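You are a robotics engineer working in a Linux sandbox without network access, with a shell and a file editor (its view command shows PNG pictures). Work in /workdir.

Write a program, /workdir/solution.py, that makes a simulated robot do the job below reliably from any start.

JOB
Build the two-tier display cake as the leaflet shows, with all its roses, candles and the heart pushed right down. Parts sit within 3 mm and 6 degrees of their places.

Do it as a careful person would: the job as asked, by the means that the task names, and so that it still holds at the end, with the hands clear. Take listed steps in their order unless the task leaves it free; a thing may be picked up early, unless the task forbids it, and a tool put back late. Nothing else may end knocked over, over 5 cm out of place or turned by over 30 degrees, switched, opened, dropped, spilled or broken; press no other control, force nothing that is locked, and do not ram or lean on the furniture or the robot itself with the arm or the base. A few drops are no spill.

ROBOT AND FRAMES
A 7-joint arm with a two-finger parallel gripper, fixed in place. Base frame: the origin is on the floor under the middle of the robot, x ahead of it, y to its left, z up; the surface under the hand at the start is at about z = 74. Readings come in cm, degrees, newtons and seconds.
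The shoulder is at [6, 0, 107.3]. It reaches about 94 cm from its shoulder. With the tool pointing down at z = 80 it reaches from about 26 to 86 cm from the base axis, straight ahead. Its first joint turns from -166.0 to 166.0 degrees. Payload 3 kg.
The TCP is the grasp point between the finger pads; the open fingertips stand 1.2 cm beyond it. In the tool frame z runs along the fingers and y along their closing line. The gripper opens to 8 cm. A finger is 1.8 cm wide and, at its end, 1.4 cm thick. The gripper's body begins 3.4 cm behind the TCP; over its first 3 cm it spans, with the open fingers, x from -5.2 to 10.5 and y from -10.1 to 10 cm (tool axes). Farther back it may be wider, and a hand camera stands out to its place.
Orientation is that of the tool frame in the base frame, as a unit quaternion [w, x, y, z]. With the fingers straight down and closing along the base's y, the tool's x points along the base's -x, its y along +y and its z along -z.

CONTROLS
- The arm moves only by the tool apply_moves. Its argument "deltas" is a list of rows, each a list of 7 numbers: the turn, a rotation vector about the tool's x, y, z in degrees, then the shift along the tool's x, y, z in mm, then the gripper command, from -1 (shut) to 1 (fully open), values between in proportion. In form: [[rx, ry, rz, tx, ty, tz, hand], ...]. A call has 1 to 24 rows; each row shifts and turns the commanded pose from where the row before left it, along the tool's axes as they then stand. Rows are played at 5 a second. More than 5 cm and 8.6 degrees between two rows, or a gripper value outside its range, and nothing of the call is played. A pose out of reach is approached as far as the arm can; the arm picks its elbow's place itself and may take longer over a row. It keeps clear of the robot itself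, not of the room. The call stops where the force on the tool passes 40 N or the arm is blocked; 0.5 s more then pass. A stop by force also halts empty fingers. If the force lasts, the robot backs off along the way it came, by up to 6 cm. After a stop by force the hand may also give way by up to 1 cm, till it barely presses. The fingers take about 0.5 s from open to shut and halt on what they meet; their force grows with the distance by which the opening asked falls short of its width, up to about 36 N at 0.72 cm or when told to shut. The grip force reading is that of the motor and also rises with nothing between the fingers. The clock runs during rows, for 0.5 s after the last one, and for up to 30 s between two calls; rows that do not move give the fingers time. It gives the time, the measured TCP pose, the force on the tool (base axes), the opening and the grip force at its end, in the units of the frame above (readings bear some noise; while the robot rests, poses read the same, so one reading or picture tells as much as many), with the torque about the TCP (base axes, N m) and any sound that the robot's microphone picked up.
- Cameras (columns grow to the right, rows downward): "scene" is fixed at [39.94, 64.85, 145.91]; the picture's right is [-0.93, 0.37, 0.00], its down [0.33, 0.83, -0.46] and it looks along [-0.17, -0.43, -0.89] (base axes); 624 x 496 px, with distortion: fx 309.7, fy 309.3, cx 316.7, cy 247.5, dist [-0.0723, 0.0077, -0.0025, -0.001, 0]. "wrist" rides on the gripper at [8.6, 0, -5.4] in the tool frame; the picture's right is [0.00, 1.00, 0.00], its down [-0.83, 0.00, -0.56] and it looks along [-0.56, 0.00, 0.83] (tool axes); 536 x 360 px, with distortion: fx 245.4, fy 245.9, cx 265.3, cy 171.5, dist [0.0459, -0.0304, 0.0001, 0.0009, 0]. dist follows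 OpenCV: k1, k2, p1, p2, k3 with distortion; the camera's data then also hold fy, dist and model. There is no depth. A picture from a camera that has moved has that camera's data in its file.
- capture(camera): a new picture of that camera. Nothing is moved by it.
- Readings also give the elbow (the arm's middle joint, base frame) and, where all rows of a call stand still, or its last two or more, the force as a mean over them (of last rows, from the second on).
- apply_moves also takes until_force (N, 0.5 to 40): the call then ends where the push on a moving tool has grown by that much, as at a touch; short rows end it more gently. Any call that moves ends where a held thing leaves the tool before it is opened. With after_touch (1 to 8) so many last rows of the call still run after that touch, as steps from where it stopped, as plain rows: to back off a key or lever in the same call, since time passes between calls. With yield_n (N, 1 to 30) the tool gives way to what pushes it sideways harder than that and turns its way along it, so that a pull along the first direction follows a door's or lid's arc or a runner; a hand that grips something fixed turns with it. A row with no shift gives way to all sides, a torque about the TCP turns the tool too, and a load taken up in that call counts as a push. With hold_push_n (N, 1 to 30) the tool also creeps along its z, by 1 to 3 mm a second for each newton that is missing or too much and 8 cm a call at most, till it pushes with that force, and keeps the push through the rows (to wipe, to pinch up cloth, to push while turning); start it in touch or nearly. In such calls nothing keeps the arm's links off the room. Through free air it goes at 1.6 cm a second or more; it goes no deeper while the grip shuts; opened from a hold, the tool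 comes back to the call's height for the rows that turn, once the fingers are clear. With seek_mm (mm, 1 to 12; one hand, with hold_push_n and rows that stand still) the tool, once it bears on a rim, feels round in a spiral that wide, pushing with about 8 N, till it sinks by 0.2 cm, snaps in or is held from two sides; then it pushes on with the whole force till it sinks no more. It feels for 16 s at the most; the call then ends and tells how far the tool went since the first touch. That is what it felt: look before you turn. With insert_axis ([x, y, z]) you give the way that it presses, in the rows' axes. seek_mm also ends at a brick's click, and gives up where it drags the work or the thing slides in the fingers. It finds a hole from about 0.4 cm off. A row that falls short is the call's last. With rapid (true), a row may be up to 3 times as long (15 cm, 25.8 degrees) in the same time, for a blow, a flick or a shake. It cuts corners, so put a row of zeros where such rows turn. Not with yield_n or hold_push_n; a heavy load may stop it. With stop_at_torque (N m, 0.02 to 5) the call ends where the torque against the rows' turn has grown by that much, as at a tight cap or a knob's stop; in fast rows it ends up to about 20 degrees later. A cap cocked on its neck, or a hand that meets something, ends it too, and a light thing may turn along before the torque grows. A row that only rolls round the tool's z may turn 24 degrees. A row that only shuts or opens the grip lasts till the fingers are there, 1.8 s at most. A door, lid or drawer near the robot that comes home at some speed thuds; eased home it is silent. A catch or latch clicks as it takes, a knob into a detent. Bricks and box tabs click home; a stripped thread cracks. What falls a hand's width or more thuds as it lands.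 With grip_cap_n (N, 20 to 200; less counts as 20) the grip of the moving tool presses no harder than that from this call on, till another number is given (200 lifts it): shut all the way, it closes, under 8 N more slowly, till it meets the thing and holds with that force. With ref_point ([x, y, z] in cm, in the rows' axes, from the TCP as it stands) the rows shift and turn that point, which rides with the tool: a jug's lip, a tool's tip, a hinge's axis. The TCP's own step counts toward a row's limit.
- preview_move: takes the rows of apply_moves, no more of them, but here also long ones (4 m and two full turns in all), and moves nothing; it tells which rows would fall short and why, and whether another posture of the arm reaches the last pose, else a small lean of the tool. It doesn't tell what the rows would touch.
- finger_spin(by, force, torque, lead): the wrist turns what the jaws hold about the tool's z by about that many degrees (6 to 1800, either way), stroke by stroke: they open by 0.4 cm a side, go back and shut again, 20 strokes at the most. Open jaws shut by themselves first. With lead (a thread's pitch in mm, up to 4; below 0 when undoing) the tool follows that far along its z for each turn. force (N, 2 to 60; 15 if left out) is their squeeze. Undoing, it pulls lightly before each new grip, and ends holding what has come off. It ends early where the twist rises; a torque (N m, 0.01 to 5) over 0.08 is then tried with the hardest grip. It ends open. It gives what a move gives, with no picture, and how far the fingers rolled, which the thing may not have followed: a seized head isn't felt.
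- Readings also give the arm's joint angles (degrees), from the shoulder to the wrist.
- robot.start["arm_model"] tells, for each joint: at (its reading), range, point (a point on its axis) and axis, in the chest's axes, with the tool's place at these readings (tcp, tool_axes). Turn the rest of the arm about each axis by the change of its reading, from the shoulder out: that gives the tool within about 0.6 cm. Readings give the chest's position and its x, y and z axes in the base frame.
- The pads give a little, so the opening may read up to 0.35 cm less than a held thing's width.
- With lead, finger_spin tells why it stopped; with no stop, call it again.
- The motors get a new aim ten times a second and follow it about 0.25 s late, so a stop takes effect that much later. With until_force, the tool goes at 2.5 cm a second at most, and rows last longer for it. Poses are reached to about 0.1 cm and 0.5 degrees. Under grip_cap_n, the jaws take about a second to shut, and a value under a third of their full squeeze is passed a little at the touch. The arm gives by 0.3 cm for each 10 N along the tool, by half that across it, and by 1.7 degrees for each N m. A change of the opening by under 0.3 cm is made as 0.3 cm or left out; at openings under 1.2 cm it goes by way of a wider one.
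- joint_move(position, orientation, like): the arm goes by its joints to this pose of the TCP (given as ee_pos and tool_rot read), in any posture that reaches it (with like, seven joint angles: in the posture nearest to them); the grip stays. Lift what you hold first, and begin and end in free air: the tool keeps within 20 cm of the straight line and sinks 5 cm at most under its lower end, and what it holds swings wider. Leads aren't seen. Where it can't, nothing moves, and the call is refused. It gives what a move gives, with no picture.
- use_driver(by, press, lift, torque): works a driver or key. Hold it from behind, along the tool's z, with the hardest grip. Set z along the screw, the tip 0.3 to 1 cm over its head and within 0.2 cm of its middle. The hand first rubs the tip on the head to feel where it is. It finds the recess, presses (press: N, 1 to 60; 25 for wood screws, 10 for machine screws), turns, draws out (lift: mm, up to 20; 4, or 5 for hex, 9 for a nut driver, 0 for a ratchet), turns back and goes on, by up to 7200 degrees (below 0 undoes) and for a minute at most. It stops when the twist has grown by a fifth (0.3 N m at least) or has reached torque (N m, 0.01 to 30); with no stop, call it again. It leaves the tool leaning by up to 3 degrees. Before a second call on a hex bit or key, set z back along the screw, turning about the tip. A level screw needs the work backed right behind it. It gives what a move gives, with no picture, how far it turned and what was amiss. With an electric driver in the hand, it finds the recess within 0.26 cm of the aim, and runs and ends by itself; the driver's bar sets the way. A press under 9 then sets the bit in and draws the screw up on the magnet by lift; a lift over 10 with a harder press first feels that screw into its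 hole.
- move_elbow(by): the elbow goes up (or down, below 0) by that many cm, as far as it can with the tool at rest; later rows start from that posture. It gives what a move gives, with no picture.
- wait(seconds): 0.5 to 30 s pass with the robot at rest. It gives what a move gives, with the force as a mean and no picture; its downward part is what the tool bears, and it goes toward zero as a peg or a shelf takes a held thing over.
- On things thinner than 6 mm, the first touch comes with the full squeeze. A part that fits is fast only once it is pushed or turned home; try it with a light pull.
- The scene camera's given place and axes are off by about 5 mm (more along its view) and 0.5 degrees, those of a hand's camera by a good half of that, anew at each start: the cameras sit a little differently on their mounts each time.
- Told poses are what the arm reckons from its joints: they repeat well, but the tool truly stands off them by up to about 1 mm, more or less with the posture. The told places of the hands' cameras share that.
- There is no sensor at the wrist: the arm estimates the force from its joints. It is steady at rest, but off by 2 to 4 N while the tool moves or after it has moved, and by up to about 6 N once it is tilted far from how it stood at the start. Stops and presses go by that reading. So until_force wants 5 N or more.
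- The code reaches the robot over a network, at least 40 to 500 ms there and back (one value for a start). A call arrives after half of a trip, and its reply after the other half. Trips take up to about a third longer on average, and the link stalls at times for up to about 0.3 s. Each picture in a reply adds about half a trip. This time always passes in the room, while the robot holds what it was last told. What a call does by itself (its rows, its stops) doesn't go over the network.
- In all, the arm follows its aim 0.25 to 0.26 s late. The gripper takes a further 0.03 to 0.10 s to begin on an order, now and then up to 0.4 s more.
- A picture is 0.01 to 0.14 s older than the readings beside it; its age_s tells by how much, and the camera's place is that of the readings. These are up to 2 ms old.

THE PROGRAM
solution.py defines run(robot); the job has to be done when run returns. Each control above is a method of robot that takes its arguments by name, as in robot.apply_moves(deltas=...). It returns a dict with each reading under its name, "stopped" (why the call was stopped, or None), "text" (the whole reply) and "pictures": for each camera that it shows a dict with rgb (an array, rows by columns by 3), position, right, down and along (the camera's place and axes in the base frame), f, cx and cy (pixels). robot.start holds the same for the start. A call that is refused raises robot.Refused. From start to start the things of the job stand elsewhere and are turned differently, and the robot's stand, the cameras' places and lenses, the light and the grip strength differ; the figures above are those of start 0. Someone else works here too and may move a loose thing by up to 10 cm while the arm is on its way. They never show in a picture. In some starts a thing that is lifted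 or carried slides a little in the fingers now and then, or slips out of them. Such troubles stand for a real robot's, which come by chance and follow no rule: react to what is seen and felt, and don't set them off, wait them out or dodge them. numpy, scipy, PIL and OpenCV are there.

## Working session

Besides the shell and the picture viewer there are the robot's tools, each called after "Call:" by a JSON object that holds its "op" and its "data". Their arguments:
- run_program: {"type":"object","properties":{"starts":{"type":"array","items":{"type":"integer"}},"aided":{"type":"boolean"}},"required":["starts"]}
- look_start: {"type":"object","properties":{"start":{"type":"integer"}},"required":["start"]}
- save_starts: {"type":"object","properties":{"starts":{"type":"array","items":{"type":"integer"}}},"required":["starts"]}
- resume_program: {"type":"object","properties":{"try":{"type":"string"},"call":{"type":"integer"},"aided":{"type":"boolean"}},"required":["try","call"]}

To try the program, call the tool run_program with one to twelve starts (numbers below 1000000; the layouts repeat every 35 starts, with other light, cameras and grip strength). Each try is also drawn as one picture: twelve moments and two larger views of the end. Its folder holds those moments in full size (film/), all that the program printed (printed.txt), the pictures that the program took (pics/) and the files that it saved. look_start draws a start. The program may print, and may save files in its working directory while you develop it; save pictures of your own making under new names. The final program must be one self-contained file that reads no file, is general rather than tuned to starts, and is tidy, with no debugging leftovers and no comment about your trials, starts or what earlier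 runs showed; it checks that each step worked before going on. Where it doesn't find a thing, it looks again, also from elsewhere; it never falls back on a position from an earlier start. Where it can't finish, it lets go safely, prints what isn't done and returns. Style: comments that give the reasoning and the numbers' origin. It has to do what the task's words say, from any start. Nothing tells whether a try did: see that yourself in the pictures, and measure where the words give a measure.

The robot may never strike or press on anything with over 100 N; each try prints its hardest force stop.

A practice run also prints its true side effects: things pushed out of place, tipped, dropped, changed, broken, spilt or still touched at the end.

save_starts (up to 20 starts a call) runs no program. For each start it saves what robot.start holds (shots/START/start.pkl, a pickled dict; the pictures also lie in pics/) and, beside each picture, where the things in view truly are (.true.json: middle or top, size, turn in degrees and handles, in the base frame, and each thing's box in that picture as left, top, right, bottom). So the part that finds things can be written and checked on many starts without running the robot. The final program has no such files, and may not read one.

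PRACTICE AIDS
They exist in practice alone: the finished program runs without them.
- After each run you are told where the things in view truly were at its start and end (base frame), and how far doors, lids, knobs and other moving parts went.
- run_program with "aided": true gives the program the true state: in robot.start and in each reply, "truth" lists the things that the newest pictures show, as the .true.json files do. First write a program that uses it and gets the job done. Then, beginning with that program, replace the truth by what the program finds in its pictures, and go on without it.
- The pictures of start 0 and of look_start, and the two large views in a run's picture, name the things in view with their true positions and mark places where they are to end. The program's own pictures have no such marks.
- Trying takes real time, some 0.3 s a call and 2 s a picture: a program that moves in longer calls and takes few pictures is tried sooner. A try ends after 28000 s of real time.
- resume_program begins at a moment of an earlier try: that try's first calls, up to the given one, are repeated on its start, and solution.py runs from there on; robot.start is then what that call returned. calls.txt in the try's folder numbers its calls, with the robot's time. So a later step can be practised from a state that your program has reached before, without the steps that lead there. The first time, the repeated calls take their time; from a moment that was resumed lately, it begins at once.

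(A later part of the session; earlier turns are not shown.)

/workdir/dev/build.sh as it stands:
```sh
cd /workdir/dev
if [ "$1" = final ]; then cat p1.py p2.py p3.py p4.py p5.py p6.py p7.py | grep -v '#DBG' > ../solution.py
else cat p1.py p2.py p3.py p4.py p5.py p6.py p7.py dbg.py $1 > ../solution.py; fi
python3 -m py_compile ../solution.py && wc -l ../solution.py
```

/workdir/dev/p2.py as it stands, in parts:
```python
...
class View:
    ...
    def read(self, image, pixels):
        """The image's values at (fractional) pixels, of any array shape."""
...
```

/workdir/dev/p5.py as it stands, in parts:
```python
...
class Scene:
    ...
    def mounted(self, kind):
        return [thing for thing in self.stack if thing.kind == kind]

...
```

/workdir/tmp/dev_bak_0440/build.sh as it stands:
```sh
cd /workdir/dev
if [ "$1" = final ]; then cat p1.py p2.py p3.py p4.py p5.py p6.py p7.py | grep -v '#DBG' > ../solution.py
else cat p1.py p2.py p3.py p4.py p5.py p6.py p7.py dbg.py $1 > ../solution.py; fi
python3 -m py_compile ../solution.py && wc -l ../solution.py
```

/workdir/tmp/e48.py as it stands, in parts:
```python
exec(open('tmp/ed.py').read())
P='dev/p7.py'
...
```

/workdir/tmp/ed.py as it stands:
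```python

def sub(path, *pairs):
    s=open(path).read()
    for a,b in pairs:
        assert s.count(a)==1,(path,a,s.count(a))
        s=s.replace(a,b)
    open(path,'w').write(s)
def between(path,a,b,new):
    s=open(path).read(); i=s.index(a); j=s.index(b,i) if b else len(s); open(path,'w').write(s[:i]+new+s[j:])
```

```bash
cd /workdir && cat dev/p6.py
```

```text
# --------------------------------------------------------------------------------------
# Finding out what stands where
# --------------------------------------------------------------------------------------

# What is sought on the table, and how many. Big things come first: they hide the small.
KIT = {"tier": 1, "plate": 1, "block": 1, "bar": 1, "riser": 1,
       "pillar": 4, "heart": 1, "rose": 4, "candle": 4}
LEAFLET_ORDER = ("rose", "pillar", "plate", "tier", "heart", "candle")
HOLDERS = ("block", "bar", "riser")


def convincing(fit, enough=0.87):
    """Two thirds of the outline on edges and the right colours; nearly all, for white on white."""
    return fit.support + 1.25 * np.clip(fit.contrast, 0, 0.2) > enough


def upright(thing):
    return thing.kind in ("rose", "candle") and thing.axis[2] > 0.95


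def overlap(thing, others, pieces=None):
    """Whether a thing would take up the same space as another, judged by so many pieces."""
    def within(a, b):
        return gap(np.array([body.mean(0) for body in a.bodies[:pieces]]), b.solids) < -0.1

    return any(within(thing, other) or within(other, thing) for other in others)


def hole_marks(thing, view, turns=range(-16, 17, 2)):
    """The holes that a view shows (own frame) and their pixels: they tell a round thing's turn."""
    view, (height, holes, bores) = view.in_frame_of(thing), HOLES[thing.kind]
    holes, pixels = sight_holes(view, UP * height, 0.0, holes, bores, 0.8, turns)[:2]
    return (spot_points(view, holes + UP * height), pixels) if len(holes) else None


def find_leaflet(views, cake):
    """The leaflet leans back, by about 27 degrees, behind the cake and square to its holes."""
    covered = [view.shadow(cake.bodies, 2) for view in views]
    sheet = Sheet(cake.p, 48, 0.5, cake.R)
    maps, seen = blend(sheet, views, covered, ["white"])
    best = (0.15, None)
    for away in AXES:
        along, across = sheet.x * away[0] + sheet.y * away[1], sheet.x * away[1] - sheet.y * away[0]
        strip = seen & (np.abs(across) < 18)
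        for foot in np.arange(14, 42, 0.5):
            before, behind = (maps["white"][strip & (np.abs(along - foot - by) < 1.6)]
                              for by in (-1.7, 1.7))
            if min(len(before), len(behind)) > 60 and behind.mean() - before.mean() > best[0]:
                R = cake.R @ frame(UP, np.cross(away, UP)) @ turn([1, 0, 0], -27)
                best = (behind.mean() - before.mean(), Thing("leaflet", cake.point(away * foot), R))
    if best[1] is None:
        return None
    return Fit(best[1], views, np.array([4, 0.7, 0.05, 1.5, 0.2, 5]), cake.solids,
               (12, 8, 4, 2, 2), frame(UP, best[1].R[:, 0]), best[1].p).thing


def wall(cake, side, distance):
    away = side * cake.R[:, 0]
    return Box(cake.p + away * (distance + 50), frame(UP, away), (100, 500, 500))


def find_walls(views, cake):
    """Side walls: a long straight line at which the dark table gives way to something light."""
    walls, feet = [], np.arange(24, 86)
    for side in (1, -1):
        points = cake.point([[(side * foot, y, 0) for y in range(-35, 36)] for foot in feet])
        steps = False
        for view in views:
            pixels = view.project(points)
            light = np.where(view.shows(pixels), view.read(view.rgb.mean(2), pixels), np.nan)
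            steps = steps | (np.minimum(light[4:-3], light[7:]) > 1.25 * light[:-7])
        # 28 cm of it at least: no round or loose thing has so long an edge.
        foot = np.argmax(steps.sum(1))
        if steps[foot].sum() >= 28:
            walls.append(wall(cake, side, feet[foot]))
    return walls


class Eyes:
    """Takes the pictures and keeps the scene up to date with them."""

    def __init__(self, arm, pilot, scene):
        self.arm, self.pilot, self.scene = arm, pilot, scene
        self.mount, self.gains = np.zeros(6), np.ones(3)
        self.vanished = []  # parts as they were last known
        self.doubted = []  # places at which a neighbour was missed: one new survey settles each
        self.refuted = []  # places at which a close look did not find the part that was expected
        self.side_walls = []

    def look(self, past_load=False):
        arm = self.arm
        picture = arm.robot.capture(camera="wrist")["pictures"]["wrist"]
        view = View(picture, self.mount, self.gains)
        view.hide_fingers(arm.p, arm.R, arm.width)
        if past_load and self.scene.held:
            view.hidden |= view.shadow(self.scene.held.moved(arm.p, arm.R).bodies, 5)
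        keep(self, picture, view)  #DBG
        return view

    def look_at(self, target, distance, slants=(0, 15, 30), avoid=(), wide=None):
        for extra in (0, 4, 9, 16):
            pose = self.pilot.viewpoint(target, distance + extra, slants, avoid, wide)
            if pose:
                self.pilot.travel(*pose)
                return self.look(past_load=True)
        raise Setback("no place to look at %s from" % np.round(target))

    def overview(self, places, distance=44):
        """Views from above places that are given across and beyond the cake."""
        views, cake = [], self.scene.cake
        for across, beyond in places:
            target = cake.point([across, beyond, 0])
            try:
                views.append(self.look_at(target, distance, wide=cake.R[:, 0]))
            except Setback:
                # Some of these places may be out of reach; a stop, though, is for the job.
                self.arm.must(not self.arm.stopped)
        if not views:
            raise Setback("the hand can't get high over the table")
        return views

    def set_cake(self, centre, yaw):
        """The cake's frame has its y along the row of holes that leads away from the robot."""
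        toward = self.scene.fixtures[0].R[:, 1] if self.scene.fixtures else centre - SHOULDER
        yaw = azimuth(toward) - 90 + wrap(yaw - azimuth(toward), 90)
        self.scene.stack = [Thing("cake", at_height(centre, TABLE), turn(UP, yaw))]

    def fixed_view(self):
        return View(self.arm.robot.capture(camera="scene")["pictures"]["scene"])

    def find_cake(self, views):
        """Takes the cake from the best of some views, in which six of its eight holes must show."""
        spot, score = max(map(spot_cake, views), key=lambda found: found[1])
        ahead = azimuth(spot[0] if score > 3.5 else self.arm.p)
        for side in (0, 35, -35, 70, -70):
            if score > 5.5:
                break
            # The room is not known yet: the hand stays near the base, and its camera looks out.
            out = heading(ahead + side)
            p, R = at_height(SHOULDER + 33 * out, TABLE + 40), frame(-UP, -out)
            if best_posture(p, R) is not None:
                self.pilot.travel(p, R, best_posture(p, R))
                spot, score = max(map(spot_cake, (self.look(), self.fixed_view())),
                                  key=lambda found: found[1])
        if score <= 5.5:
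            raise Setback("the cake is not seen")
        self.set_cake(*spot)

    def get_bearings(self):
        """Finds the cake, the leaflet and the walls, and calibrates the hand camera."""
        arm, scene = self.arm, self.scene
        fixed = self.fixed_view()
        scene.walls = [Can(fixed.place - 2 * UP, fixed.place + 10 * UP, 6)]
        self.find_cake([fixed, self.look()])
        # Until the walls have been seen, the arm keeps to the width that the kit is spread over.
        scene.walls += [wall(scene.cake, side, 54) for side in (1, -1)]
        views = self.overview([(0, -4)])
        self.find_cake(views)
        leaflet = find_leaflet(views, scene.cake)
        scene.fixtures = [leaflet] if leaflet else []
        view = self.look_at(scene.cake.point(UP * CAKE_HEIGHT), 22)
        self.find_cake([view])
        # The cake's bare middle is the grey card: in plain light it reads (200, 188, 166).
        top = scene.cake.point(UP * CAKE_HEIGHT)
        cream = np.median(Sheet(top, 2.5, 0.25).draw(view, view.rgb)[0], (0, 1)) / self.gains
        gains = np.array([200, 188, 166]) / cream
        self.gains = gains / gains.mean() * np.clip(gains.mean(), 0.85, 1.25)
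        # Four views, the hand rolled a quarter turn between them, tell mount from place.
        p, R = top + 9 * UP, frame(-UP, SHOULDER - top)
        R = R @ turn(UP, 100 - best_posture(p, R)[6])
        self.pilot.travel(p, R, best_posture(p, R))
        views = [self.look()]
        for _ in range(3):
            arm.must(arm.glide(p, arm.R @ turn(UP, -90), turn_pace=20))
            views.append(self.look())
        self.mount, centre, yaw, miss = calibrate(views, top, scene.cake.yaw)
        log("cal", self.mount[:3], centre, yaw, miss, "gains", gains, "leaflet", leaflet and (scene.cake.R.T @ (leaflet.p - scene.cake.p), angle_between(leaflet.axis, UP)))  #DBG
        if miss > 0.8:
            self.mount = np.zeros(6)
            raise Setback("the views of the cake don't agree")
        self.set_cake(centre, yaw)

    # ---- the loose things ---------------------------------------------------------------

    def missing(self, kind):
        scene = self.scene
        have = scene.mounted(kind) + scene.lying_about(kind)
        return KIT[kind] - len(have) - bool(scene.held and scene.held.kind == kind)

    def credible(self, fit):
        """A light rim can pass for a part: where a close look said no, more proof is wanted."""
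        doubts = sum(dist(fit.thing.middle, place) < 4 for place in self.refuted)
        return convincing(fit, 0.87 + 0.08 * min(doubts, 2))

    def adopt(self, fits, pieces=None):
        """Adds the best of some fits to the scene, as far as such things are missing."""
        log(" ", fits and fits[0].thing.kind, " ".join("%.2f/%.2f" % (f.support, f.contrast) for f in fits))  #DBG
        for fit in sorted(filter(self.credible, fits), key=lambda fit: -fit.merit):
            thing = fit.thing
            if self.missing(thing.kind) > 0 and not overlap(thing, self.scene.things(), pieces) \
                    and thing.corners[:, 2].min() > TABLE - 0.5:
                self.scene.loose.append(thing)

    def find(self, kind, views, known):
        """Adds the things of a kind that the views show where they were, or on the table."""
        scene = self.scene
        fits = [Fit(thing, views, ON_SURFACE, scene.solids()) for thing in known
                if thing.kind == kind and self.missing(kind) > 0]
        # What shows only weakly in its old place has to compete with the finds of a new search.
        self.adopt([fit for fit in fits if fit.support > 0.8])
        if self.missing(kind) > 0:
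            # The robot's own white base is in the pictures, too.
            guesses = [guess for guess in search(kind, views, scene.things(), scene.cake.p, 64)
                       if np.linalg.norm(guess.p[:2]) > 24]
            spans = WIDE if kind in HOLDERS else NEAR
            self.adopt(fits + [Fit(guess, views, ON_SURFACE, scene.solids(), spans)
                               for guess in guesses[:3 * self.missing(kind) + 3]])

    def find_standing(self, views):
        """Adds the roses and candles that stand in the block's holes."""
        scene = self.scene
        for block in scene.lying_about("block"):
            fits = [max((Fit(Thing(kind, site), views, STANDING, scene.solids())
                         for kind in ("rose", "candle")), key=lambda fit: fit.merit)
                    for site in block.point(BLOCK_SITES)]
            log("  sites", " ".join("%s%.2f/%.2f" % (f.thing.kind[0], f.support, f.contrast) for f in fits))  #DBG
            for fit in sorted(filter(convincing, fits), key=lambda fit: -fit.merit):
                if self.missing(fit.thing.kind) > 0:
                    scene.loose.append(fit.thing)

    def survey(self):
        """Looks over the whole table, and again from nearer places while a part is missing."""
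        scene, views, known = self.scene, [], self.scene.loose
        for places, distance in (([(0, -4), (-28, -4), (26, -6)], 44),
                                 ([(14, 13), (-14, 13), (-36, 6), (-18, -22), (18, -22)], 34)):
            views += self.overview(places, distance)
            self.track_cake(views)
            # What fell on the cake shows too little from up here: only a close look strikes it off.
            scene.loose = [thing for thing in known if thing.middle[2] > CAKE_TOP]
            for kind in KIT:
                self.find(kind, views, known)
                if kind == "block":
                    self.find_standing(views)
                if kind == "riser" and self.missing(kind):
                    # It is hidden under the plate.
                    scene.loose += [Thing(kind, at_height(plate.p, TABLE))
                                    for plate in scene.lying_about("plate")
                                    if TABLE + 1 < plate.p[2] < TABLE + 5]
            self.side_walls = self.side_walls or find_walls(views, scene.cake)
            scene.walls[1:] = self.side_walls or scene.walls[1:]
            log("walls", [(scene.cake.R.T @ (w.centre - 50 * w.axes[:, 0] - scene.cake.p))[:2] for w in scene.walls[1:]])  #DBG
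            log("survey missing", {k: self.missing(k) for k in KIT if self.missing(k)}, [(t.kind, *np.round(scene.cake.R.T @ (t.middle - scene.cake.p)).astype(int).tolist()) for t in scene.loose])  #DBG
            if not any(self.missing(kind) for kind in LEAFLET_ORDER):
                break
        self.vanished += [thing for thing in known if not overlap(thing, scene.loose)]

    def hunt(self, kind, place, guesses=()):
        """Looks from three sides for a part near a place: it may lie on or against something."""
        scene, views = self.scene, []
        heights = {"block": 3, "bar": 3, **{name: HOLES[name][0] for name in HOLES}}
        tops = sorted(thing.p[2] + heights[thing.kind] for thing in scene.things()
                      if thing.kind in heights and apart(thing.middle, place) < 12)
        middle = (max(tops, default=TABLE) - TABLE) / 2
        for slants in ((0, 15, 30), (30, 40, 20), (30, 40, 20)):
            views.append(self.look_at(at_height(place, TABLE + middle), 27 + middle, slants,
                                      [view.place for view in views]))
        guesses = list(guesses)
        for surface in [TABLE, TABLE + 1.5] + tops:
            guesses += search(kind, views, scene.things(), place, 16, surface, 0.12)[:2]
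        if kind == "rose":
            # Its round head tells little of how it lies.
            ways = [np.eye(3)] + [frame(heading(a) + 0.5 * UP) for a in range(0, 360, 45)]
            guesses += [Thing(kind, guess.point(UP * 3.3) - 3.3 * R[:, 2], R)
                        for guess in guesses[::2] for R in ways]
        else:
            guesses += [guess.moved(0, turn(heading(guess.yaw), by), guess.middle)
                        for guess in guesses for by in (-30, 30)]
        fits = [Fit(guess, views, ANY_POSE, scene.solids(), (14, 10) + WIDE) for guess in guesses]
        # Only its main piece has to be free: its spike may have gone into a hole.
        self.adopt(sorted(fits, key=lambda fit: -fit.merit)[:5], pieces=1)
        log("hunt", kind, place, "missing", self.missing(kind), [(t.middle, err(t)) for t in scene.lying_about(kind)[-1:]])  #DBG

    def find_again(self, part, guesses=()):
        """Finds a part that fell or was laid down: it may have rolled."""
        self.vanished.append(part)
        self.hunt(part.kind, part.middle, [part, *guesses])
        if self.missing(part.kind):
            self.survey()
        return self.scene.nearest(part)

    def seek(self, kind):
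        """The last resort: close looks where such a part was, on the cake, and all round it."""
        scene = self.scene
        places = [thing.middle for thing in self.vanished[::-1] if thing.kind == kind][:3]
        places += [thing.p for thing in scene.lying_about("block") + [scene.cake]]
        places += [scene.cake.p + 24 * heading(a) for a in range(0, 360, 45)]
        for place in places:
            try:
                self.hunt(kind, place)
            except Setback:
                self.arm.must(not self.arm.stopped)
            if scene.lying_about(kind):
                return
        raise Setback("no %s is to be seen" % kind)

    def refit(self, thing, views, slack, but=None):
        """A known thing fitted anew. On the white plate, the tier shows best by its holes."""
        marks = hole_marks(thing, views[0]) if thing in self.scene.mounted("tier") else None
        return Fit(thing, views, slack, self.scene.solids((thing, but)), WIDE, marks=marks)

    def confirm(self, thing, views, by_holes=True):
        """A loose part as near views show it, unless hidden; a setback if it isn't there."""
        spin = 0.4 if abs(thing.axis[2]) < 0.95 or thing.kind == "block" else 0.001
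        slack = STANDING if upright(thing) else ON_SURFACE * [0.4, 0.4, 1, 1, 1, spin]
        fit = self.refit(thing, views, slack)
        log("  confirm", thing.kind, "%.2f/%.2f/%d" % (fit.support, fit.contrast, fit.count), fit.thing.middle - thing.middle, err(fit.thing))  #DBG
        if fit.count < GLIMPSE:
            return thing
        # The tier's holes are checked as well, so that half of its outline will do.
        if not (convincing(fit) or thing.kind == "tier" and by_holes and fit.support > 0.45):
            if thing.middle[2] > CAKE_TOP and thing in self.scene.loose:
                self.scene.loose.remove(thing)
                self.vanished.append(thing)
            elif thing.kind in SPIKED and not upright(thing):
                self.refuted.append(thing.middle)
            raise Setback("the %s is not where it was" % thing.kind)
        seen = self.by_holes(fit.thing, views[-1]) if by_holes else fit.thing
        return self.scene.replace(thing, seen)

    def by_holes(self, thing, view):
        """The plate's and the tier's turn show only in their holes, which also place them best."""
        if thing.kind not in HOLES:
            return thing
        view, (height, holes, bores) = view.in_frame_of(thing), HOLES[thing.kind]
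        turns = range(-45, 45, 2)
        holes, pixels, _, yaw = sight_holes(view, UP * height, 0.0, holes, bores, 0.6, turns)
        if len(holes) < (2 if thing.kind == "plate" else 4):
            raise Setback("the %s's holes are not seen" % thing.kind)
        # The plate's rim is a better mark of its middle than its two to four holes.
        anchor = 200 if thing.kind == "plate" else 0

        def misses(x):
            return [*hole_misses(view, holes, pixels, at_height(x, height), x[2]), *anchor * x[:2]]

        fit = least_squares(misses, [0, 0, yaw])
        log("    holes", len(holes), fit.x, "rms %.2f" % np.sqrt(np.mean(fit.fun ** 2)))  #DBG
        return Thing(thing.kind, thing.point(level(fit.x)), thing.R @ turn(UP, fit.x[2]))

    def inspect(self, part):
        """A loose part as a close look shows it."""
        scene = self.scene
        top = at_height(part.middle, part.corners[:, 2].max())
        view = self.look_at(top, 19, (25, 35, 15) if part.kind == "candle" else (0, 15, 30))
        if part.kind == "pillar":
            # End for end, a pillar looks much the same from afar: its collars change places.
            turned = part.moved(0, turn(UP, 180), part.point(UP * 4.96))
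            fits = [self.refit(guess, [view], ON_SURFACE * 0.4, part) for guess in (part, turned)]
            part = scene.replace(part, max(fits, key=lambda fit: fit.merit).thing)
            log("  ends", ["%.2f" % f.merit for f in fits])  #DBG
        part = self.confirm(part, [view])
        self.check_neighbours(part, view)
        return part

    def check_neighbours(self, part, view):
        """Measures the things within the hand's sweep anew; a setback if one has been moved."""
        for other in self.scene.loose:
            # The riser hides under the plate, and what stands in the block goes with that.
            if other is part or other.kind == "riser" or upright(other) \
                    or dist(other.middle, part.middle) > 22:
                continue
            fit = self.refit(other, [view], ON_SURFACE * [0.2, 0.2, 1, 1, 1, 0.2])
            if fit.count < 40 or any(dist(other.middle, place) < 1 for place in self.doubted):
                continue
            if not convincing(fit, 0.6) or dist(fit.thing.middle, other.middle) > 1.5:
                log("  neighbour", other.kind, "%.2f/%.2f/%d" % (fit.support, fit.contrast, fit.count), err(other))  #DBG
                self.doubted.append(other.middle)
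                raise Setback("the %s has been moved" % other.kind)
            if convincing(fit):
                self.scene.replace(other, fit.thing)

    # ---- the cake and what stands on it -------------------------------------------------

    def track_cake(self, views, trust=0.0):
        """Follows the cake, by its outline, if someone has moved it. Tells whether so.

        A slighter shift may be a nudge or the picture's error: the share `trust` of it is taken.
        """
        scene = self.scene
        others = [thing for thing in scene.things() if thing not in scene.stack]
        screens = [solid for thing in scene.things((scene.cake,)) for solid in thing.solids]
        slack = ON_SURFACE * [1, 1, 1, 1, 1, 0.01]
        fit = Fit(scene.cake, views, slack, screens)
        log("  cake %.2f/%.2f/%d" % (fit.support, fit.contrast, fit.count), fit.thing.p - scene.cake.p)  #DBG
        if fit.support < 0.6:
            guesses = search("cake", views, others, scene.cake.p, 14)[:3]
            fits = [fit] + [Fit(guess, views, slack) for guess in guesses]
            fit = max(fits, key=lambda fit: fit.merit)
        moved = fit.support > 0.45 and dist(fit.thing.p, scene.cake.p) > 0.7
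        if moved or trust and fit.support > 0.9:
            scene.move_stack((fit.thing.p - scene.cake.p) * (1 if moved else trust))
        return moved

    def landmarks(self, view, turns):
        """Pairs of where marks on the top of the stack were thought to be and are seen."""
        scene = self.scene
        for plate in scene.mounted("plate"):
            if not scene.mounted("tier"):
                fit = Fit(plate, [view], np.array([0.5, 0.5, 0.02, 0.2, 0.2, 0.1]))
                log("  plate %.2f/%.2f/%d" % (fit.support, fit.contrast, fit.count))  #DBG
                return [(plate.p, fit.thing.p)] if fit.support > 0.6 else []
        base = (scene.mounted("tier") or [scene.cake])[0]
        height, holes, bores = HOLES[base.kind]
        top, pairs = base.point(UP * height), []
        parts = [thing for thing in scene.stack if abs(thing.p[2] + 2.5 - top[2]) < 1]
        free = np.array([all(apart(part.p, mouth) > 1 for part in parts)
                         for mouth in base.point(holes)])
        if free.any():
            sights = sight_holes(view, top, base.yaw, holes[free], bores[free], 0.8, turns)
            for hole, pixel in zip(*sights[:2]):
                mouth = base.point(hole + UP * height)
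                depth = spot_points(view, mouth[None])[0, 2]
                pairs.append((mouth, view.on_level(pixel, depth)[0]))
        if len(pairs) < 2 + (base is scene.cake):
            # Most holes are filled by now: the roses serve instead, or the candles and the rim.
            on_tier = [base] + scene.mounted("candle")
            for thing in scene.mounted("rose") if base is scene.cake else on_tier:
                fit = Fit(thing, [view], STANDING * [1, 1, 1, 0.1, 0.1, 1], scene.solids([thing]))
                if fit.support > 0.6:
                    pairs.append((thing.p, fit.thing.p))
        return pairs

    def locate_stack(self):
        """Measures, from straight above, where the top of the stack is now; returns the view."""
        scene, used, turns, carried = self.scene, [], range(-4, 5, 2), False
        for _ in range(4):
            base = (scene.mounted("tier") or scene.mounted("plate") or [scene.cake])[0]
            # From 14 cm the plate's rim stands out beyond the cake's, against the dark table.
            distance = {"cake": 22, "plate": 14, "tier": 17}[base.kind]
            view = self.look_at(base.point(UP * HOLES[base.kind][0]), distance, avoid=used)
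            if base.kind != "plate" and self.track_cake([view], 0.5):
                self.turn_stack(view)
                carried = True
                continue
            pairs = self.landmarks(view, turns)
            if pairs:
                thought, seen = (np.array(side)[:, :2] for side in zip(*pairs))
                a, b = thought - thought.mean(0), seen - seen.mean(0)
                # The 3 cm squared keep the turn as it was where there is but one mark.
                by = np.arctan2((a[:, 0] * b[:, 1] - a[:, 1] * b[:, 0]).sum(), (a * b).sum() + 3)
                log("  stack", len(pairs), seen.mean(0) - thought.mean(0), "turn %.2f" % np.degrees(by), "res %.2f" % np.abs(b - a @ about_z(by)[:2, :2].T).max())  #DBG
                if np.abs(b - a @ about_z(by)[:2, :2].T).max() < 0.25:
                    # A small shift is the top's own, within its play; the cake is far heavier.
                    shift = seen.mean(0) - thought.mean(0)
                    whole = carried or np.linalg.norm(shift) > 0.4
                    scene.move_stack(shift, np.degrees(by), at_height(thought.mean(0), 0),
                                     0 if whole else scene.stack.index(base))
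                    return view
            used.append(view.place)
            carried |= self.track_cake(self.overview([(0, -4)]))
        raise Setback("the cake's holes are not found")

    def turn_stack(self, view):
        """After the cake was moved: the turn that puts its roses on red, else its holes on dark."""
        scene = self.scene
        base = (scene.mounted("tier") or [scene.cake])[0]
        if base is scene.cake and scene.mounted("rose"):
            heads = np.vstack([rose.bodies[0] for rose in scene.mounted("rose")]) - base.p
            by = max(range(-44, 45), key=lambda by: view.read(
                view.classes["red"], view.project(base.p + heads @ turn(UP, by).T)).sum())
        else:
            height, holes, bores = HOLES[base.kind]
            by = lock_holes(view, view.rgb.mean(2), base.point(UP * height), base.yaw, holes, bores,
                            1.0, range(-44, 45, 2))[1] - base.yaw
        scene.move_stack(np.zeros(3), by, base.p)
```

```bash
cd /workdir && sed -n 1,110p dev/p5.py
```

```text
# --------------------------------------------------------------------------------------
# Getting about without touching anything
# --------------------------------------------------------------------------------------

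class Scene:
    """What is known of the table. `stack` is the cake with all that has been put on it."""

    def __init__(self):
        self.walls, self.fixtures, self.stack, self.loose = [], [], [], []
        self.held = None  # in the tool's frame

    @property
    def cake(self):
        return self.stack[0]

    def things(self, but=()):
        return [thing for thing in self.fixtures + self.stack + self.loose if thing not in but]

    def solids(self, but=()):
        return self.walls + [solid for thing in self.things(but) for solid in thing.solids]

    def mounted(self, kind):
        return [thing for thing in self.stack if thing.kind == kind]

    def lying_about(self, kind):
        return [thing for thing in self.loose if thing.kind == kind]

    def nearest(self, like):
        """The loose thing of the same kind that lies nearest to another, or None."""
        return min(self.lying_about(like.kind), default=None,
                   key=lambda thing: dist(thing.middle, like.middle))

    def replace(self, old, new):
        for group in (self.stack, self.loose):
            group[:] = [new if thing is old else thing for thing in group]
        return new

    def move_stack(self, shift, degrees=0.0, about=np.zeros(3), first=0):
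        """Moves the stack, from its thing number `first` upward."""
        self.stack[first:] = [thing.moved(level(shift), turn(UP, degrees), about)
                              for thing in self.stack[first:]]


class Pilot:
    """Plans and makes free moves among the things of the scene."""

    def __init__(self, arm, scene):
        self.arm, self.scene = arm, scene
        self.shunned = []  # stations at which something went wrong

    def room(self, p, R, opening, work=(), laden=True, enough=3.0):
        """The hand's clearance from everything, and that of its fingers from their work.

        The things in `work`, and the table, are known well: the fingers may go close to them.
        """
        fingers, body = finger_points(opening), HAND_BODY @ R.T + p
        if laden and self.scene.held:
            fingers = np.vstack([fingers, self.scene.held.corners])
        fingers = fingers @ R.T + p
        near = [solid for thing in work for solid in thing.solids]
        clear = min(gap(np.vstack([fingers, body]), self.scene.solids(work), enough),
                    gap(body, near, enough), body[:, 2].min() - TABLE)
        # The solids of a loose plate or tier are too plain to show where the fingers go in.
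        near = [solid for thing in work for solid in thing.solids
                if thing.kind not in ("plate", "tier") or thing in self.scene.stack]
        return clear, min(fingers[:, 2].min() - TABLE, gap(fingers, near, 99))

    def in_the_open(self, p, R, margin=2.5):
        """Clear of what is known, and 7 cm up: above a low thing that was moved or not seen."""
        clear, height = self.room(p, R, self.arm.width)
        return clear >= margin and height >= 7

    def slide(self, posture, poses):
        """The postures along a straight move, or None where the arm can't follow it."""
        track, solids = [], self.scene.solids()
        for p, R in poses:
            posture = follow(posture, p, R)
            if posture is None or arm_gap(posture, solids) < 0.5:
                return None
            track.append(posture)
        return track

    def exits(self, p, R, posture):
        """Places in the open that a straight move joins to a pose, as (length, posture)."""
        inward = unit(level(SHOULDER - p))
        first = min(self.room(p, R, self.arm.width))
        if self.in_the_open(p, R):
            yield 0.0, posture
        aside = np.cross(UP, inward)
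        for way in (UP, -R[:, 2], unit(UP + 0.6 * inward), unit(0.4 * UP + inward),
                    unit(UP - 0.6 * inward), unit(UP + 2 * aside), unit(UP - 2 * aside)):
            q = posture
            for length in (1.5, 3, 5, 7.5, 10, 13, 16, 20, 24, 29, 34):
                there = p + way * length
                track = self.slide(q, [(there, R)])
                if not track or min(self.room(there, R, self.arm.width)) < min(first - 0.05, 1):
                    break
                q = track[0]
                if self.in_the_open(there, R):
                    yield length + (0 if way is UP else 2), q

    def swing_is_free(self, start, end):
        solids = self.scene.solids()
        count = int(np.abs(end - start).max() / 3) + 2
        for t in sorted(np.linspace(0, 1, count), key=lambda t: abs(t - 0.5)):
            q = start + (end - start) * t
            # The real path may differ a little from the planned one, most in its middle.
            margin = 2.4 + 0.5 * min(1, 6 * min(t, 1 - t))
```

```bash
cd /workdir && cat > tmp/e1.py <<'EOF'
exec(open('tmp/ed.py').read())
sub('dev/p6.py',
("""            base = (scene.mounted("tier") or scene.mounted("plate") or [scene.cake])[0]
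            # From 14""",
"""            base = (scene.mounted("tier") or scene.mounted("plate") or [scene.cake])[0]
            number = scene.stack.index(base)
            # From 14"""),
("""                                     0 if whole else scene.stack.index(base))
""",
"""                                     0 if whole else number)
"""))
EOF
python3 tmp/e1.py && bash dev/build.sh && grep -n "locate_stack" dev/p*.py; cat dev/dbg.py
```

```text
2855 ../solution.py
dev/p6.py:434:    def locate_stack(self):
dev/p7.py:382:            self.eyes.locate_stack()
dev/p7.py:735:            eyes.locate_stack()
dev/p7.py:804:            view, heart = eyes.locate_stack(), scene.mounted("heart")[0]
dev/p7.py:827:            self.eyes.locate_stack()

import pickle, time
np.set_printoptions(precision=2, suppress=True, linewidth=220)
NM = {'pillar': 'cake pillar', 'heart': 'heart topper', 'rose': 'sugar rose', 'tier': 'top tier', 'plate': 'separator plate', 'candle': 'cake candle', 'cake': 'display cake'}
D = dict(truth=[], n=0, calls=0, job=None, clock=0)
def log(*a):
    with open("log.txt", "a") as f: _print("%3d/%3d" % (D["n"] - 1, D["calls"]), *[x for x in a if not (isinstance(x, str) and x == "")], file=f)
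def err(t, R=np.eye(3)):
    c = [u for u in D["truth"] if u["name"] == NM.get(t.kind)]
    if not c: return "-"
    m = t.point(UP * {"rose": 2.1, "pillar": 4.15, "candle": 4.35, "heart": 4.75, "tier": 2.75, "plate": 0.6}.get(t.kind, 0))
    u = min(c, key=lambda u: np.linalg.norm(u["centre"] - m)); s = "e%s t%.0f/%d" % (R.T @ (m - u["centre"]), angle_between(t.axis, UP), u["tilt"])
    if t.kind in ("plate", "tier"): s += " y%.1f" % wrap(t.yaw - u["yaw"], 90)
    elif u["tilt"] > 45: s += " y%.1f" % wrap(azimuth(-t.axis) - 90 - u["yaw"])
    elif t.kind == "heart": s += " y%.1f" % wrap(t.yaw - u["yaw"], 180)
    return s
def keep(eyes, picture, view):
    a, s = eyes.arm, eyes.scene; pack = lambda g: [(t.kind, t.p, t.R) for t in g]
    with open("views.pkl", "ab") as f:
        pickle.dump(dict(pic=dict(picture), p=a.p, R=a.R, q=a.q, w=a.width, mount=eyes.mount, gains=eyes.gains, truth=D["truth"], call=D["calls"], walls=[w.__dict__ for w in s.walls],
                         fixtures=pack(s.fixtures), stack=pack(s.stack), loose=pack(s.loose), held=pack([s.held] if s.held else [])), f)
    D["n"] += 1
class Spy:
    def __init__(s, robot): s.r = robot
    def __getattr__(s, name):
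        f = getattr(s.r, name)
        if name in ("start", "Refused"): return f
        def g(**k):
            D["calls"] += 1; r = f(**k)
            if name == "capture": D["truth"] = r.get("truth", [])
            t = [l for l in r.get("text", "").split("\n") if "sound" in l or "heard" in l or "thud" in l]
            if t or (r.get("stopped") and "until_force" not in k): log("    !", name, r.get("stopped"), t)
            return r
        return g
def debug(job, robot): job.arm.robot = Spy(robot); D["job"] = job
_print = print
def print(*a):
    t = " ".join(map(str, a))
    if t.startswith("Trying"): D.setdefault("sb", []).append(t[14:54]); return
    from collections import Counter
    _print(t, *["| %dx %s" % (n, k) for k, n in Counter(D.pop("sb", [])).items()])
def verdict(robot):
    T = {}
    for cam in ("scene", "wrist"):
        for u in robot.capture(camera=cam).get("truth", []): T[u["name"], tuple(np.round(u["centre"], 1))] = u
    T = list(T.values()); c = [u for u in T if u["name"] == "display cake"]
    if not c: return
    C, yaw, out = np.array(c[0]["centre"]), c[0]["yaw"], {}
    H = np.vstack([ROSE_HOLES, PILLAR_HOLES]) @ turn(UP, yaw).T; P = [np.array(u["centre"]) - C for u in T if u["name"] in (NM["rose"], NM["pillar"])]
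    pr = [(h, level(p)) for p in P for h in H if np.linalg.norm(level(p) - h) < 0.4] + [(np.zeros(3), np.zeros(3))]
    if len(pr) > 3:
        x = least_squares(lambda x: np.ravel([turn(UP, x[2]) @ h + level(x) - p for h, p in pr]), [0, 0, 0.]).x; C = C + level(x); yaw += x[2]
    R = turn(UP, yaw); c[0] = dict(c[0], yaw=yaw)
    seats = dict(rose=ROSE_HOLES + UP * 81.9, pillar=PILLAR_HOLES + UP * 83.9, plate=[UP * 87.8], tier=[UP * 90.35], heart=[UP * 95.5], candle=TIER_HOLES[1:] + UP * 95.0)
    for k, S in seats.items():
        us = [u for u in T if u["name"] == NM[k]]; e = [min(np.linalg.norm(R.T @ (u["centre"] - level(C)) - s) for s in S) for u in us]
        if us: out[k] = "%s%d %.2f t%d" % (k[:2], len(us), max(e), max(u["tilt"] for u in us)) + (" y%.0f" % wrap(us[0]["yaw"] - c[0]["yaw"], 180 if k == "heart" else 90) if k in ("plate", "tier", "heart") else "")
    _print("VERDICT", " | ".join(out.values()))
def crashed():
    import traceback; t = traceback.format_exc(); log(t); D["cr"] = D.get("cr", 0) + 1
    if D["cr"] < 2: _print("CRASH", [l.strip()[:110] for l in t.split("\n") if "line" in l][-2:], t.split("\n")[-2][:150])
_run = run
def run(robot):
    try: _run(robot); verdict(robot)
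    except Exception:
        import traceback; t = traceback.format_exc(); log(t); _print("CRASH", [l.strip()[:110] for l in t.split("\n") if "line" in l][-2:], t.split("\n")[-2][:150])
```

Call:
{"op": "run_program", "data": {"starts": [198,209,217,211], "aided": true}}

```text
start 198: the program ran to its end; ended at 1466 s after 743 calls; force stops 0; side effects: none; picture: runs/077_start198/film.png
truly, at the start (base frame, cm): cake pillar middle [40.7, 37.5, 75.1], turned -99.0 degrees; sugar rose middle [50.6, -12.2, 76.7], turned -76.0 degrees; cake pillar middle [47.0, 45.1, 75.1], turned 133.0 degrees; sugar rose middle [51.8, -17.2, 76.7], turned -76.0 degrees; cake pillar middle [78.8, 8.6, 75.4], turned 115.0 degrees; sugar rose middle [53.1, -22.3, 76.7], turned -76.0 degrees; cake pillar middle [44.4, 22.5, 75.1], turned 54.0 degrees; sugar rose middle [55.6, -10.9, 76.7], turned -76.0 degrees; separator plate middle [69.9, 40.1, 77.6], turned -66.0 degrees; top tier middle [75.3, 23.8, 76.7], turned -90.0 degrees; heart topper middle [78.1, -7.4, 74.6], turned -138.0 degrees; cake candle middle [56.9, -16.0, 78.9], turned -76.0 degrees; cake candle middle [58.2, -21.0, 78.9], turned -76.0 degrees; cake candle middle [60.6, -9.6, 78.9], turned -76.0 degrees; cake candle middle [61.9, -14.7, 78.9], turned -76.0 degrees; pillar block middle [54.6, 31.5, 75.5], turned -90.0 degrees
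truly, at the end (base frame, cm): cake pillar middle [68.0, 2.6, 83.9], turned -118.0 degrees; sugar rose middle [63.7, -0.8, 81.9], turned 125.0 degrees; cake pillar middle [59.2, 11.4, 83.9], turned -160.0 degrees; sugar rose middle [63.6, 14.8, 81.9], turned 55.0 degrees; cake pillar middle [59.2, 2.6, 83.9], turned 152.0 degrees; sugar rose middle [55.7, 7.0, 81.9], turned 124.0 degrees; separator plate middle [63.6, 6.9, 87.8], turned 180.0 degrees; top tier middle [63.5, 7.0, 90.3], turned -179.0 degrees; heart topper middle [63.5, 7.0, 95.5], turned 92.0 degrees; cake candle middle [65.9, 9.4, 95.0], turned -76.0 degrees; cake candle middle [66.0, 4.7, 95.0], turned -15.0 degrees; cake candle middle [61.1, 9.4, 95.0], turned -23.0 degrees; cake candle middle [61.1, 4.6, 95.0], turned -14.0 degrees; display cake middle [63.6, 7.0, 78.1], turned -90.0 degrees; pillar block middle [54.6, 31.5, 75.5], turned -90.0 degrees; decoration block middle [56.9, -16.0, 75.5], turned -75.0 degrees
The cake is built.
VERDICT ro3 0.09 t0 | pi3 0.02 t0 | pl1 0.10 t0 y-0 | ti1 0.11 t0 y1 | he1 0.10 t0 y2 | ca4 0.11 t0

start 209: the program ran to its end; ended at 1645 s after 784 calls; force stops 0; side effects: none; picture: runs/077_start209/film.png
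truly, at the start (base frame, cm): cake pillar middle [33.1, 34.2, 75.1], turned -170.0 degrees; sugar rose middle [67.5, 24.7, 76.7], turned -39.0 degrees; cake pillar middle [38.5, 40.1, 75.1], turned 56.0 degrees; sugar rose middle [71.5, 21.4, 76.7], turned -39.0 degrees; cake pillar middle [45.4, 61.5, 75.1], turned -72.0 degrees; sugar rose middle [75.6, 18.1, 76.7], turned -39.0 degrees; cake pillar middle [26.2, 43.9, 75.1], turned 26.0 degrees; sugar rose middle [70.8, 28.7, 76.7], turned -39.0 degrees; separator plate middle [39.1, 76.7, 77.6], turned -28.0 degrees; top tier middle [53.5, 67.6, 76.7], turned -43.0 degrees; heart topper middle [80.0, 40.1, 74.6], turned 90.0 degrees; cake candle middle [74.8, 25.4, 78.9], turned -39.0 degrees; cake candle middle [78.9, 22.1, 78.9], turned -39.0 degrees; cake candle middle [74.1, 32.7, 78.9], turned -39.0 degrees; cake candle middle [78.1, 29.4, 78.9], turned -39.0 degrees
truly, at the end (base frame, cm): cake pillar middle [51.5, 46.5, 83.9], turned 74.0 degrees; sugar rose middle [63.2, 40.9, 81.9], turned 156.0 degrees; cake pillar middle [57.7, 40.2, 83.9], turned 25.0 degrees; sugar rose middle [52.2, 40.9, 81.9], turned -35.0 degrees; cake pillar middle [57.8, 52.6, 83.9], turned 86.0 degrees; sugar rose middle [52.2, 52.0, 81.9], turned 176.0 degrees; separator plate middle [57.8, 46.5, 87.8], turned -45.0 degrees; top tier middle [57.7, 46.5, 90.3], turned -45.0 degrees; heart topper middle [57.7, 46.5, 95.5], turned 136.0 degrees; cake candle middle [54.3, 46.5, 95.0], turned -44.0 degrees; cake candle middle [61.1, 46.5, 95.0], turned 129.0 degrees; cake candle middle [57.7, 49.9, 95.0], turned 95.0 degrees; cake candle middle [57.7, 43.1, 95.0], turned 5.0 degrees; display cake middle [57.7, 46.4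, 78.1], turned -45.0 degrees; pillar block middle [34.0, 57.3, 75.5], turned -45.0 degrees
The cake is built. | 1x the pillar is not where it was. | 1x the heart is not where it was.
VERDICT ro3 0.04 t0 | pi3 0.05 t0 | pl1 0.11 t0 y0 | ti1 0.10 t0 y0 | he1 0.08 t0 y1 | ca4 0.10 t0

start 217: the program ran to its end; ended at 2056 s after 901 calls; force stops 0; side effects: none; picture: runs/077_start217/film.png
truly, at the start (base frame, cm): cake pillar middle [49.1, 76.2, 75.1], turned 40.0 degrees; sugar rose middle [66.2, 19.8, 76.7], turned -23.0 degrees; cake pillar middle [25.8, 28.9, 75.1], turned 102.0 degrees; sugar rose middle [71.0, 17.8, 76.7], turned -23.0 degrees; cake pillar middle [37.9, 37.9, 75.1], turned -130.0 degrees; sugar rose middle [75.8, 15.8, 76.7], turned -23.0 degrees; cake pillar middle [61.3, 58.4, 75.1], turned -41.0 degrees; sugar rose middle [68.2, 24.6, 76.7], turned -23.0 degrees; separator plate middle [31.3, 70.0, 77.6], turned -38.0 degrees; top tier middle [50.6, 63.0, 76.7], turned -45.0 degrees; heart topper middle [53.3, 13.2, 74.6], turned -179.0 degrees; cake candle middle [73.0, 22.6, 78.9], turned -23.0 degrees; cake candle middle [77.8, 20.6, 78.9], turned -23.0 degrees; cake candle middle [70.2, 29.4, 78.9], turned -23.0 degrees; cake candle middle [75.0, 27.4, 78.9], turned -23.0 degrees
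truly, at the end (base frame, cm): cake pillar middle [54.1, 36.7, 83.9], turned -103.0 degrees; sugar rose middle [59.6, 37.3, 81.9], turned 170.0 degrees; cake pillar middle [54.1, 49.1, 83.9], turned 45.0 degrees; sugar rose middle [48.6, 48.4, 81.9], turned 112.0 degrees; cake pillar middle [47.9, 42.9, 83.9], turned -5.0 degrees; sugar rose middle [48.6, 37.3, 81.9], turned -6.0 degrees; separator plate middle [54.1, 42.9, 87.8], turned 135.0 degrees; top tier middle [54.0, 42.8, 90.3], turned 135.0 degrees; heart topper middle [54.0, 42.8, 95.5], turned 135.0 degrees; cake candle middle [57.4, 42.8, 95.0], turned -135.0 degrees; cake candle middle [54.1, 46.2, 95.0], turned 107.0 degrees; cake candle middle [54.0, 39.4, 95.0], turned 81.0 degrees; cake candle middle [50.6, 42.8, 95.0], turned -41.0 degrees; display cake middle [54.2, 42.8, 78.1], turned -45.0 degrees; pillar block middle [30.5, 53.8, 75.5], turned -45.0 degrees
The cake is built. | 1x the pillar is not where it was.
VERDICT ro3 0.05 t0 | pi3 0.05 t0 | pl1 0.05 t0 y0 | ti1 0.14 t0 y0 | he1 0.13 t0 y0 | ca4 0.15 t0

start 211: the program ran to its end; ended at 1164 s after 587 calls; force stops 0; side effects: none; picture: runs/077_start211/film.png
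truly, at the start (base frame, cm): cake pillar middle [42.0, -5.8, 75.1], turned -10.0 degrees; sugar rose middle [62.0, -27.4, 76.7], turned -117.0 degrees; cake pillar middle [43.9, 9.5, 75.1], turned -160.0 degrees; sugar rose middle [59.6, -32.0, 76.7], turned -117.0 degrees; cake pillar middle [80.8, -1.5, 75.1], turned 40.0 degrees; sugar rose middle [57.3, -36.7, 76.7], turned -117.0 degrees; cake pillar middle [79.0, -12.3, 75.1], turned -149.0 degrees; sugar rose middle [66.6, -29.7, 76.7], turned -117.0 degrees; separator plate middle [70.5, 27.6, 77.6], turned -57.0 degrees; top tier middle [74.2, 8.9, 76.7], turned -90.0 degrees; heart topper middle [44.8, -30.9, 74.6], turned -135.0 degrees; cake candle middle [64.3, -34.4, 78.9], turned -117.0 degrees; cake candle middle [62.0, -39.0, 78.9], turned -117.0 degrees; cake candle middle [71.3, -32.0, 78.9], turned -117.0 degrees; cake candle middle [68.9, -36.7, 78.9], turned -117.0 degrees; pillar block middle [54.6, 16.5, 75.5], turned -90.0 degrees
truly, at the end (base frame, cm): cake pillar middle [68.0, -12.4, 83.9], turned -146.0 degrees; sugar rose middle [63.6, -0.3, 81.9], turned 133.0 degrees; cake pillar middle [59.3, -3.6, 83.9], turned 48.0 degrees; sugar rose middle [55.8, -8.0, 81.9], turned 114.0 degrees; cake pillar middle [59.2, -12.4, 83.9], turned -172.0 degrees; sugar rose middle [63.7, -15.8, 81.9], turned 114.0 degrees; separator plate middle [63.6, -8.1, 87.8], turned 180.0 degrees; top tier middle [63.6, -8.1, 90.3], turned -180.0 degrees; heart topper middle [63.6, -8.1, 95.5], turned 91.0 degrees; cake candle middle [61.1, -5.7, 95.0], turned 24.0 degrees; cake candle middle [65.9, -5.6, 95.0], turned 34.0 degrees; cake candle middle [65.9, -10.5, 95.0], turned 6.0 degrees; cake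 candle middle [61.1, -10.5, 95.0], turned -53.0 degrees; display cake middle [63.6, -8.0, 78.1], turned -90.0 degrees; pillar block middle [54.6, 16.5, 75.5], turned -90.0 degrees; decoration block middle [64.3, -34.3, 75.5], turned -117.0 degrees
The cake is built.
VERDICT ro3 0.10 t0 | pi3 0.07 t0 | pl1 0.09 t0 y-0 | ti1 0.10 t0 y-0 | he1 0.09 t0 y1 | ca4 0.16 t0
```

```bash
cd /workdir && for s in 198 209 217 211; do echo == $s; grep -h "raked\|push plan\|SETBACK\|centre \|    !" runs/077_start$s/log.txt | cut -c1-220; done
```

```text
== 198
 47/257   push plan 3.0 14 [ 6.27 18.83  1.11] (4.6, 1.1, 90)
 49/273   push plan 3.0 14 [ 6.27 18.83  1.11] (4.6, 1.1, 90)
 54/291   raked 8.0 cm (array([ 0.86,  0.59, -0.12]), 62, array([ 4.32, 19.07,  1.  ]))
 54/291   push plan 10.5 102 [19.12  7.61  1.  ] (2.2, 0.92, 0)
 59/308   raked 2.5 cm (array([ 0.03, -0.02, -0.02]), 3, array([ 2.93, 19.01,  0.97]))
 59/308   push plan 9.0 62 [13.88  7.63  0.97] (2.2, 0.92, 0)
 64/323   raked 6.0 cm (array([-0.06, -0.2 ,  0.09]), 4, array([-1.18, 17.82,  1.06]))
 64/323   push plan 4.5 17 [ 6.53 15.87  1.06] (7.2, 1.35, 90)
 69/338   raked 4.0 cm (array([ 1.34,  0.7 , -0.05]), 28, array([-0.16, 16.7 ,  1.01]))
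 69/338   push plan 4.5 10 [-3.15 15.29  1.01] (2.2, 0.92, 0)
 74/352   raked 2.5 cm (array([ 0.08, -0.11,  0.03]), -4, array([-0.86, 15.63,  1.04]))
132/720   centre [0.1  0.15 0.  ] [-0.08 -0.12 13.63] e[-0.01 -0.01  0.08] t0/0 y0.6 e[-0.02  0.02 -4.1 ] t0/0
133/737   centre [0.08 0.04 0.  ] [-0.04 -0.01 13.63] e[0.04 0.02 0.08] t0/0 y-0.0 e[-0.02  0.02 -4.1 ] t0/0
== 209
 41/221 SETBACK the pillar is not where it was
 72/401   push plan 9.0 40 [13.07 -9.73  0.58] (3.6, 0.47, 90)
 74/413   push plan 9.0 40 [13.35 -9.77  0.59] (3.6, 0.47, 90)
 79/428   raked 2.5 cm (array([ 0.08, -0.11,  0.13]), -3, array([21.13, 10.66,  0.72]))
 79/428   push plan 7.5 21 [12.3  -9.85  0.72] (9.5, 0, 180)
 84/441   raked 2.5 cm (array([-0.36,  0.09, -0.11]), -1, array([20.03,  9.2 ,  0.6 ]))
 84/441   push plan 7.5 37 [ 11.09 -15.     0.6 ] (9.5, 0, 180)
 89/462   raked 6.0 cm (array([-0.39,  0.16, -0.1 ]), -2, array([16.9 ,  4.85,  0.5 ]))
 89/462   push plan 6.0 13 [14.81 -8.73  0.5 ] (8.67, 2.0, 90)
 94/479   raked 4.0 cm (array([ 0.5 , -0.16,  0.2 ]), 5, array([15.86,  5.6 ,  0.7 ]))
 94/479   push plan 3.0 3 [13.5 -8.2  0.7] (9.5, 0, 180)
 99/498   raked 8.0 cm (array([ 0.01, -0.42, -0.02]), 4, array([14.98, -1.59,  0.68]))
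 99/498   push plan 1.5 1 [14.27 -8.56  0.68] (9.5, 0, 180)
101/502 SETBACK the heart is not where it was
105/522   push plan 1.5 1 [14.22 -8.59  0.68] (9.5, 0, 180)
107/535   push plan 1.5 1 [14.22 -8.59  0.68] (9.5, 0, 180)
112/553   raked 8.0 cm (array([-0.31, -0.08, -0.04]), -2, array([14.05, -8.86,  0.63]))
148/780   centre [-0.04 -0.05  0.  ] [ 0.04  0.04 13.63] e[0.07 0.02 0.08] t0/0 y0.2 e[ 0.03  0.08 -4.1 ] t0/0
== 217
 36/186 SETBACK the pillar is not where it was
 51/257   push plan 1.5 6 [-27.88  12.94   1.11] (4.6, 1.1, 90)
 53/273   push plan 1.5 6 [-27.88  12.94   1.11] (4.6, 1.1, 90)
 58/292   raked 8.0 cm (array([-0.76, -0.61,  0.01]), 0, array([-27.99,  11.96,   1.11]))
 72/384   push plan 10.5 27 [14.26 13.25  1.11] (4.6, 1.1, 90)
 74/400   push plan 10.5 27 [14.26 13.25  1.11] (4.6, 1.1, 90)
 79/419   raked 4.0 cm (array([-0.25,  0.19, -0.01]), 0, array([-9.29, 15.85,  1.1 ]))
 79/419   push plan 6.0 10 [-14.43   4.17   1.1 ] (2.2, 0.92, 0)
 84/434   raked 4.0 cm (array([-0.12, -0.02, -0.13]), 3, array([-9.58, 12.98,  0.97]))
 84/434   push plan 4.5 6 [-17.19   2.46   0.97] (2.2, 0.92, 0)
 89/449   raked 6.0 cm (array([0.02, 0.15, 0.08]), -6, array([-10.92,   8.83,   1.05]))
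 89/449   push plan 4.5 3 [-17.97   1.35   1.05] (2.2, 0.92, 0)
 94/463   raked 2.5 cm (array([ 0.13,  0.06, -0.05]), 3, array([-11.58,   7.74,   1.  ]))
 94/463   push plan 4.5 3 [-16.59  -0.78   1.  ] (2.2, 0.92, 0)
 99/477   raked 4.0 cm (array([ 0.15, -0.29,  0.05]), 1, array([-12.24,   5.05,   1.05]))
 99/477   push plan 4.5 4 [-15.34  -1.15   1.05] (2.2, 0.92, 0)
104/496   raked 2.5 cm (array([-0.07, -0.06, -0.04]), -1, array([-12.8 ,   3.67,   1.01]))
104/496   push plan 1.5 1 [-15.19  -0.09   1.01] (2.2, 0.92, 0)
109/511   raked 6.0 cm (array([2.23, 0.86, 0.08]), 21, array([-14.22,   2.1 ,   1.09]))
109/511   push plan 1.5 1 [-15.55   2.79   1.09] (4.6, 1.1, 90)
114/526   raked 2.5 cm (array([-0.21,  0.55, -0.04]), 0, array([-16.09,   3.03,   1.05]))
167/878   centre [0.18 0.02 0.  ] [-0.13 -0.02 13.63] e[-0.05  0.02  0.08] t0/0 y-0.3 e[-0.13  0.04 -4.1 ] t0/0
168/896   centre [0.09 0.01 0.  ] [-0.07 -0.01 13.63] e[-0.04  0.01  0.08] t0/0 y0.2 e[-0.17  0.02 -4.1 ] t0/0
== 211
100/581   centre [0.04 0.11 0.  ] [-0.04 -0.1  13.63] e[-0.05  0.07  0.08] t0/0 y0.3 e[-0.01  0.07 -4.1 ] t0/0
```

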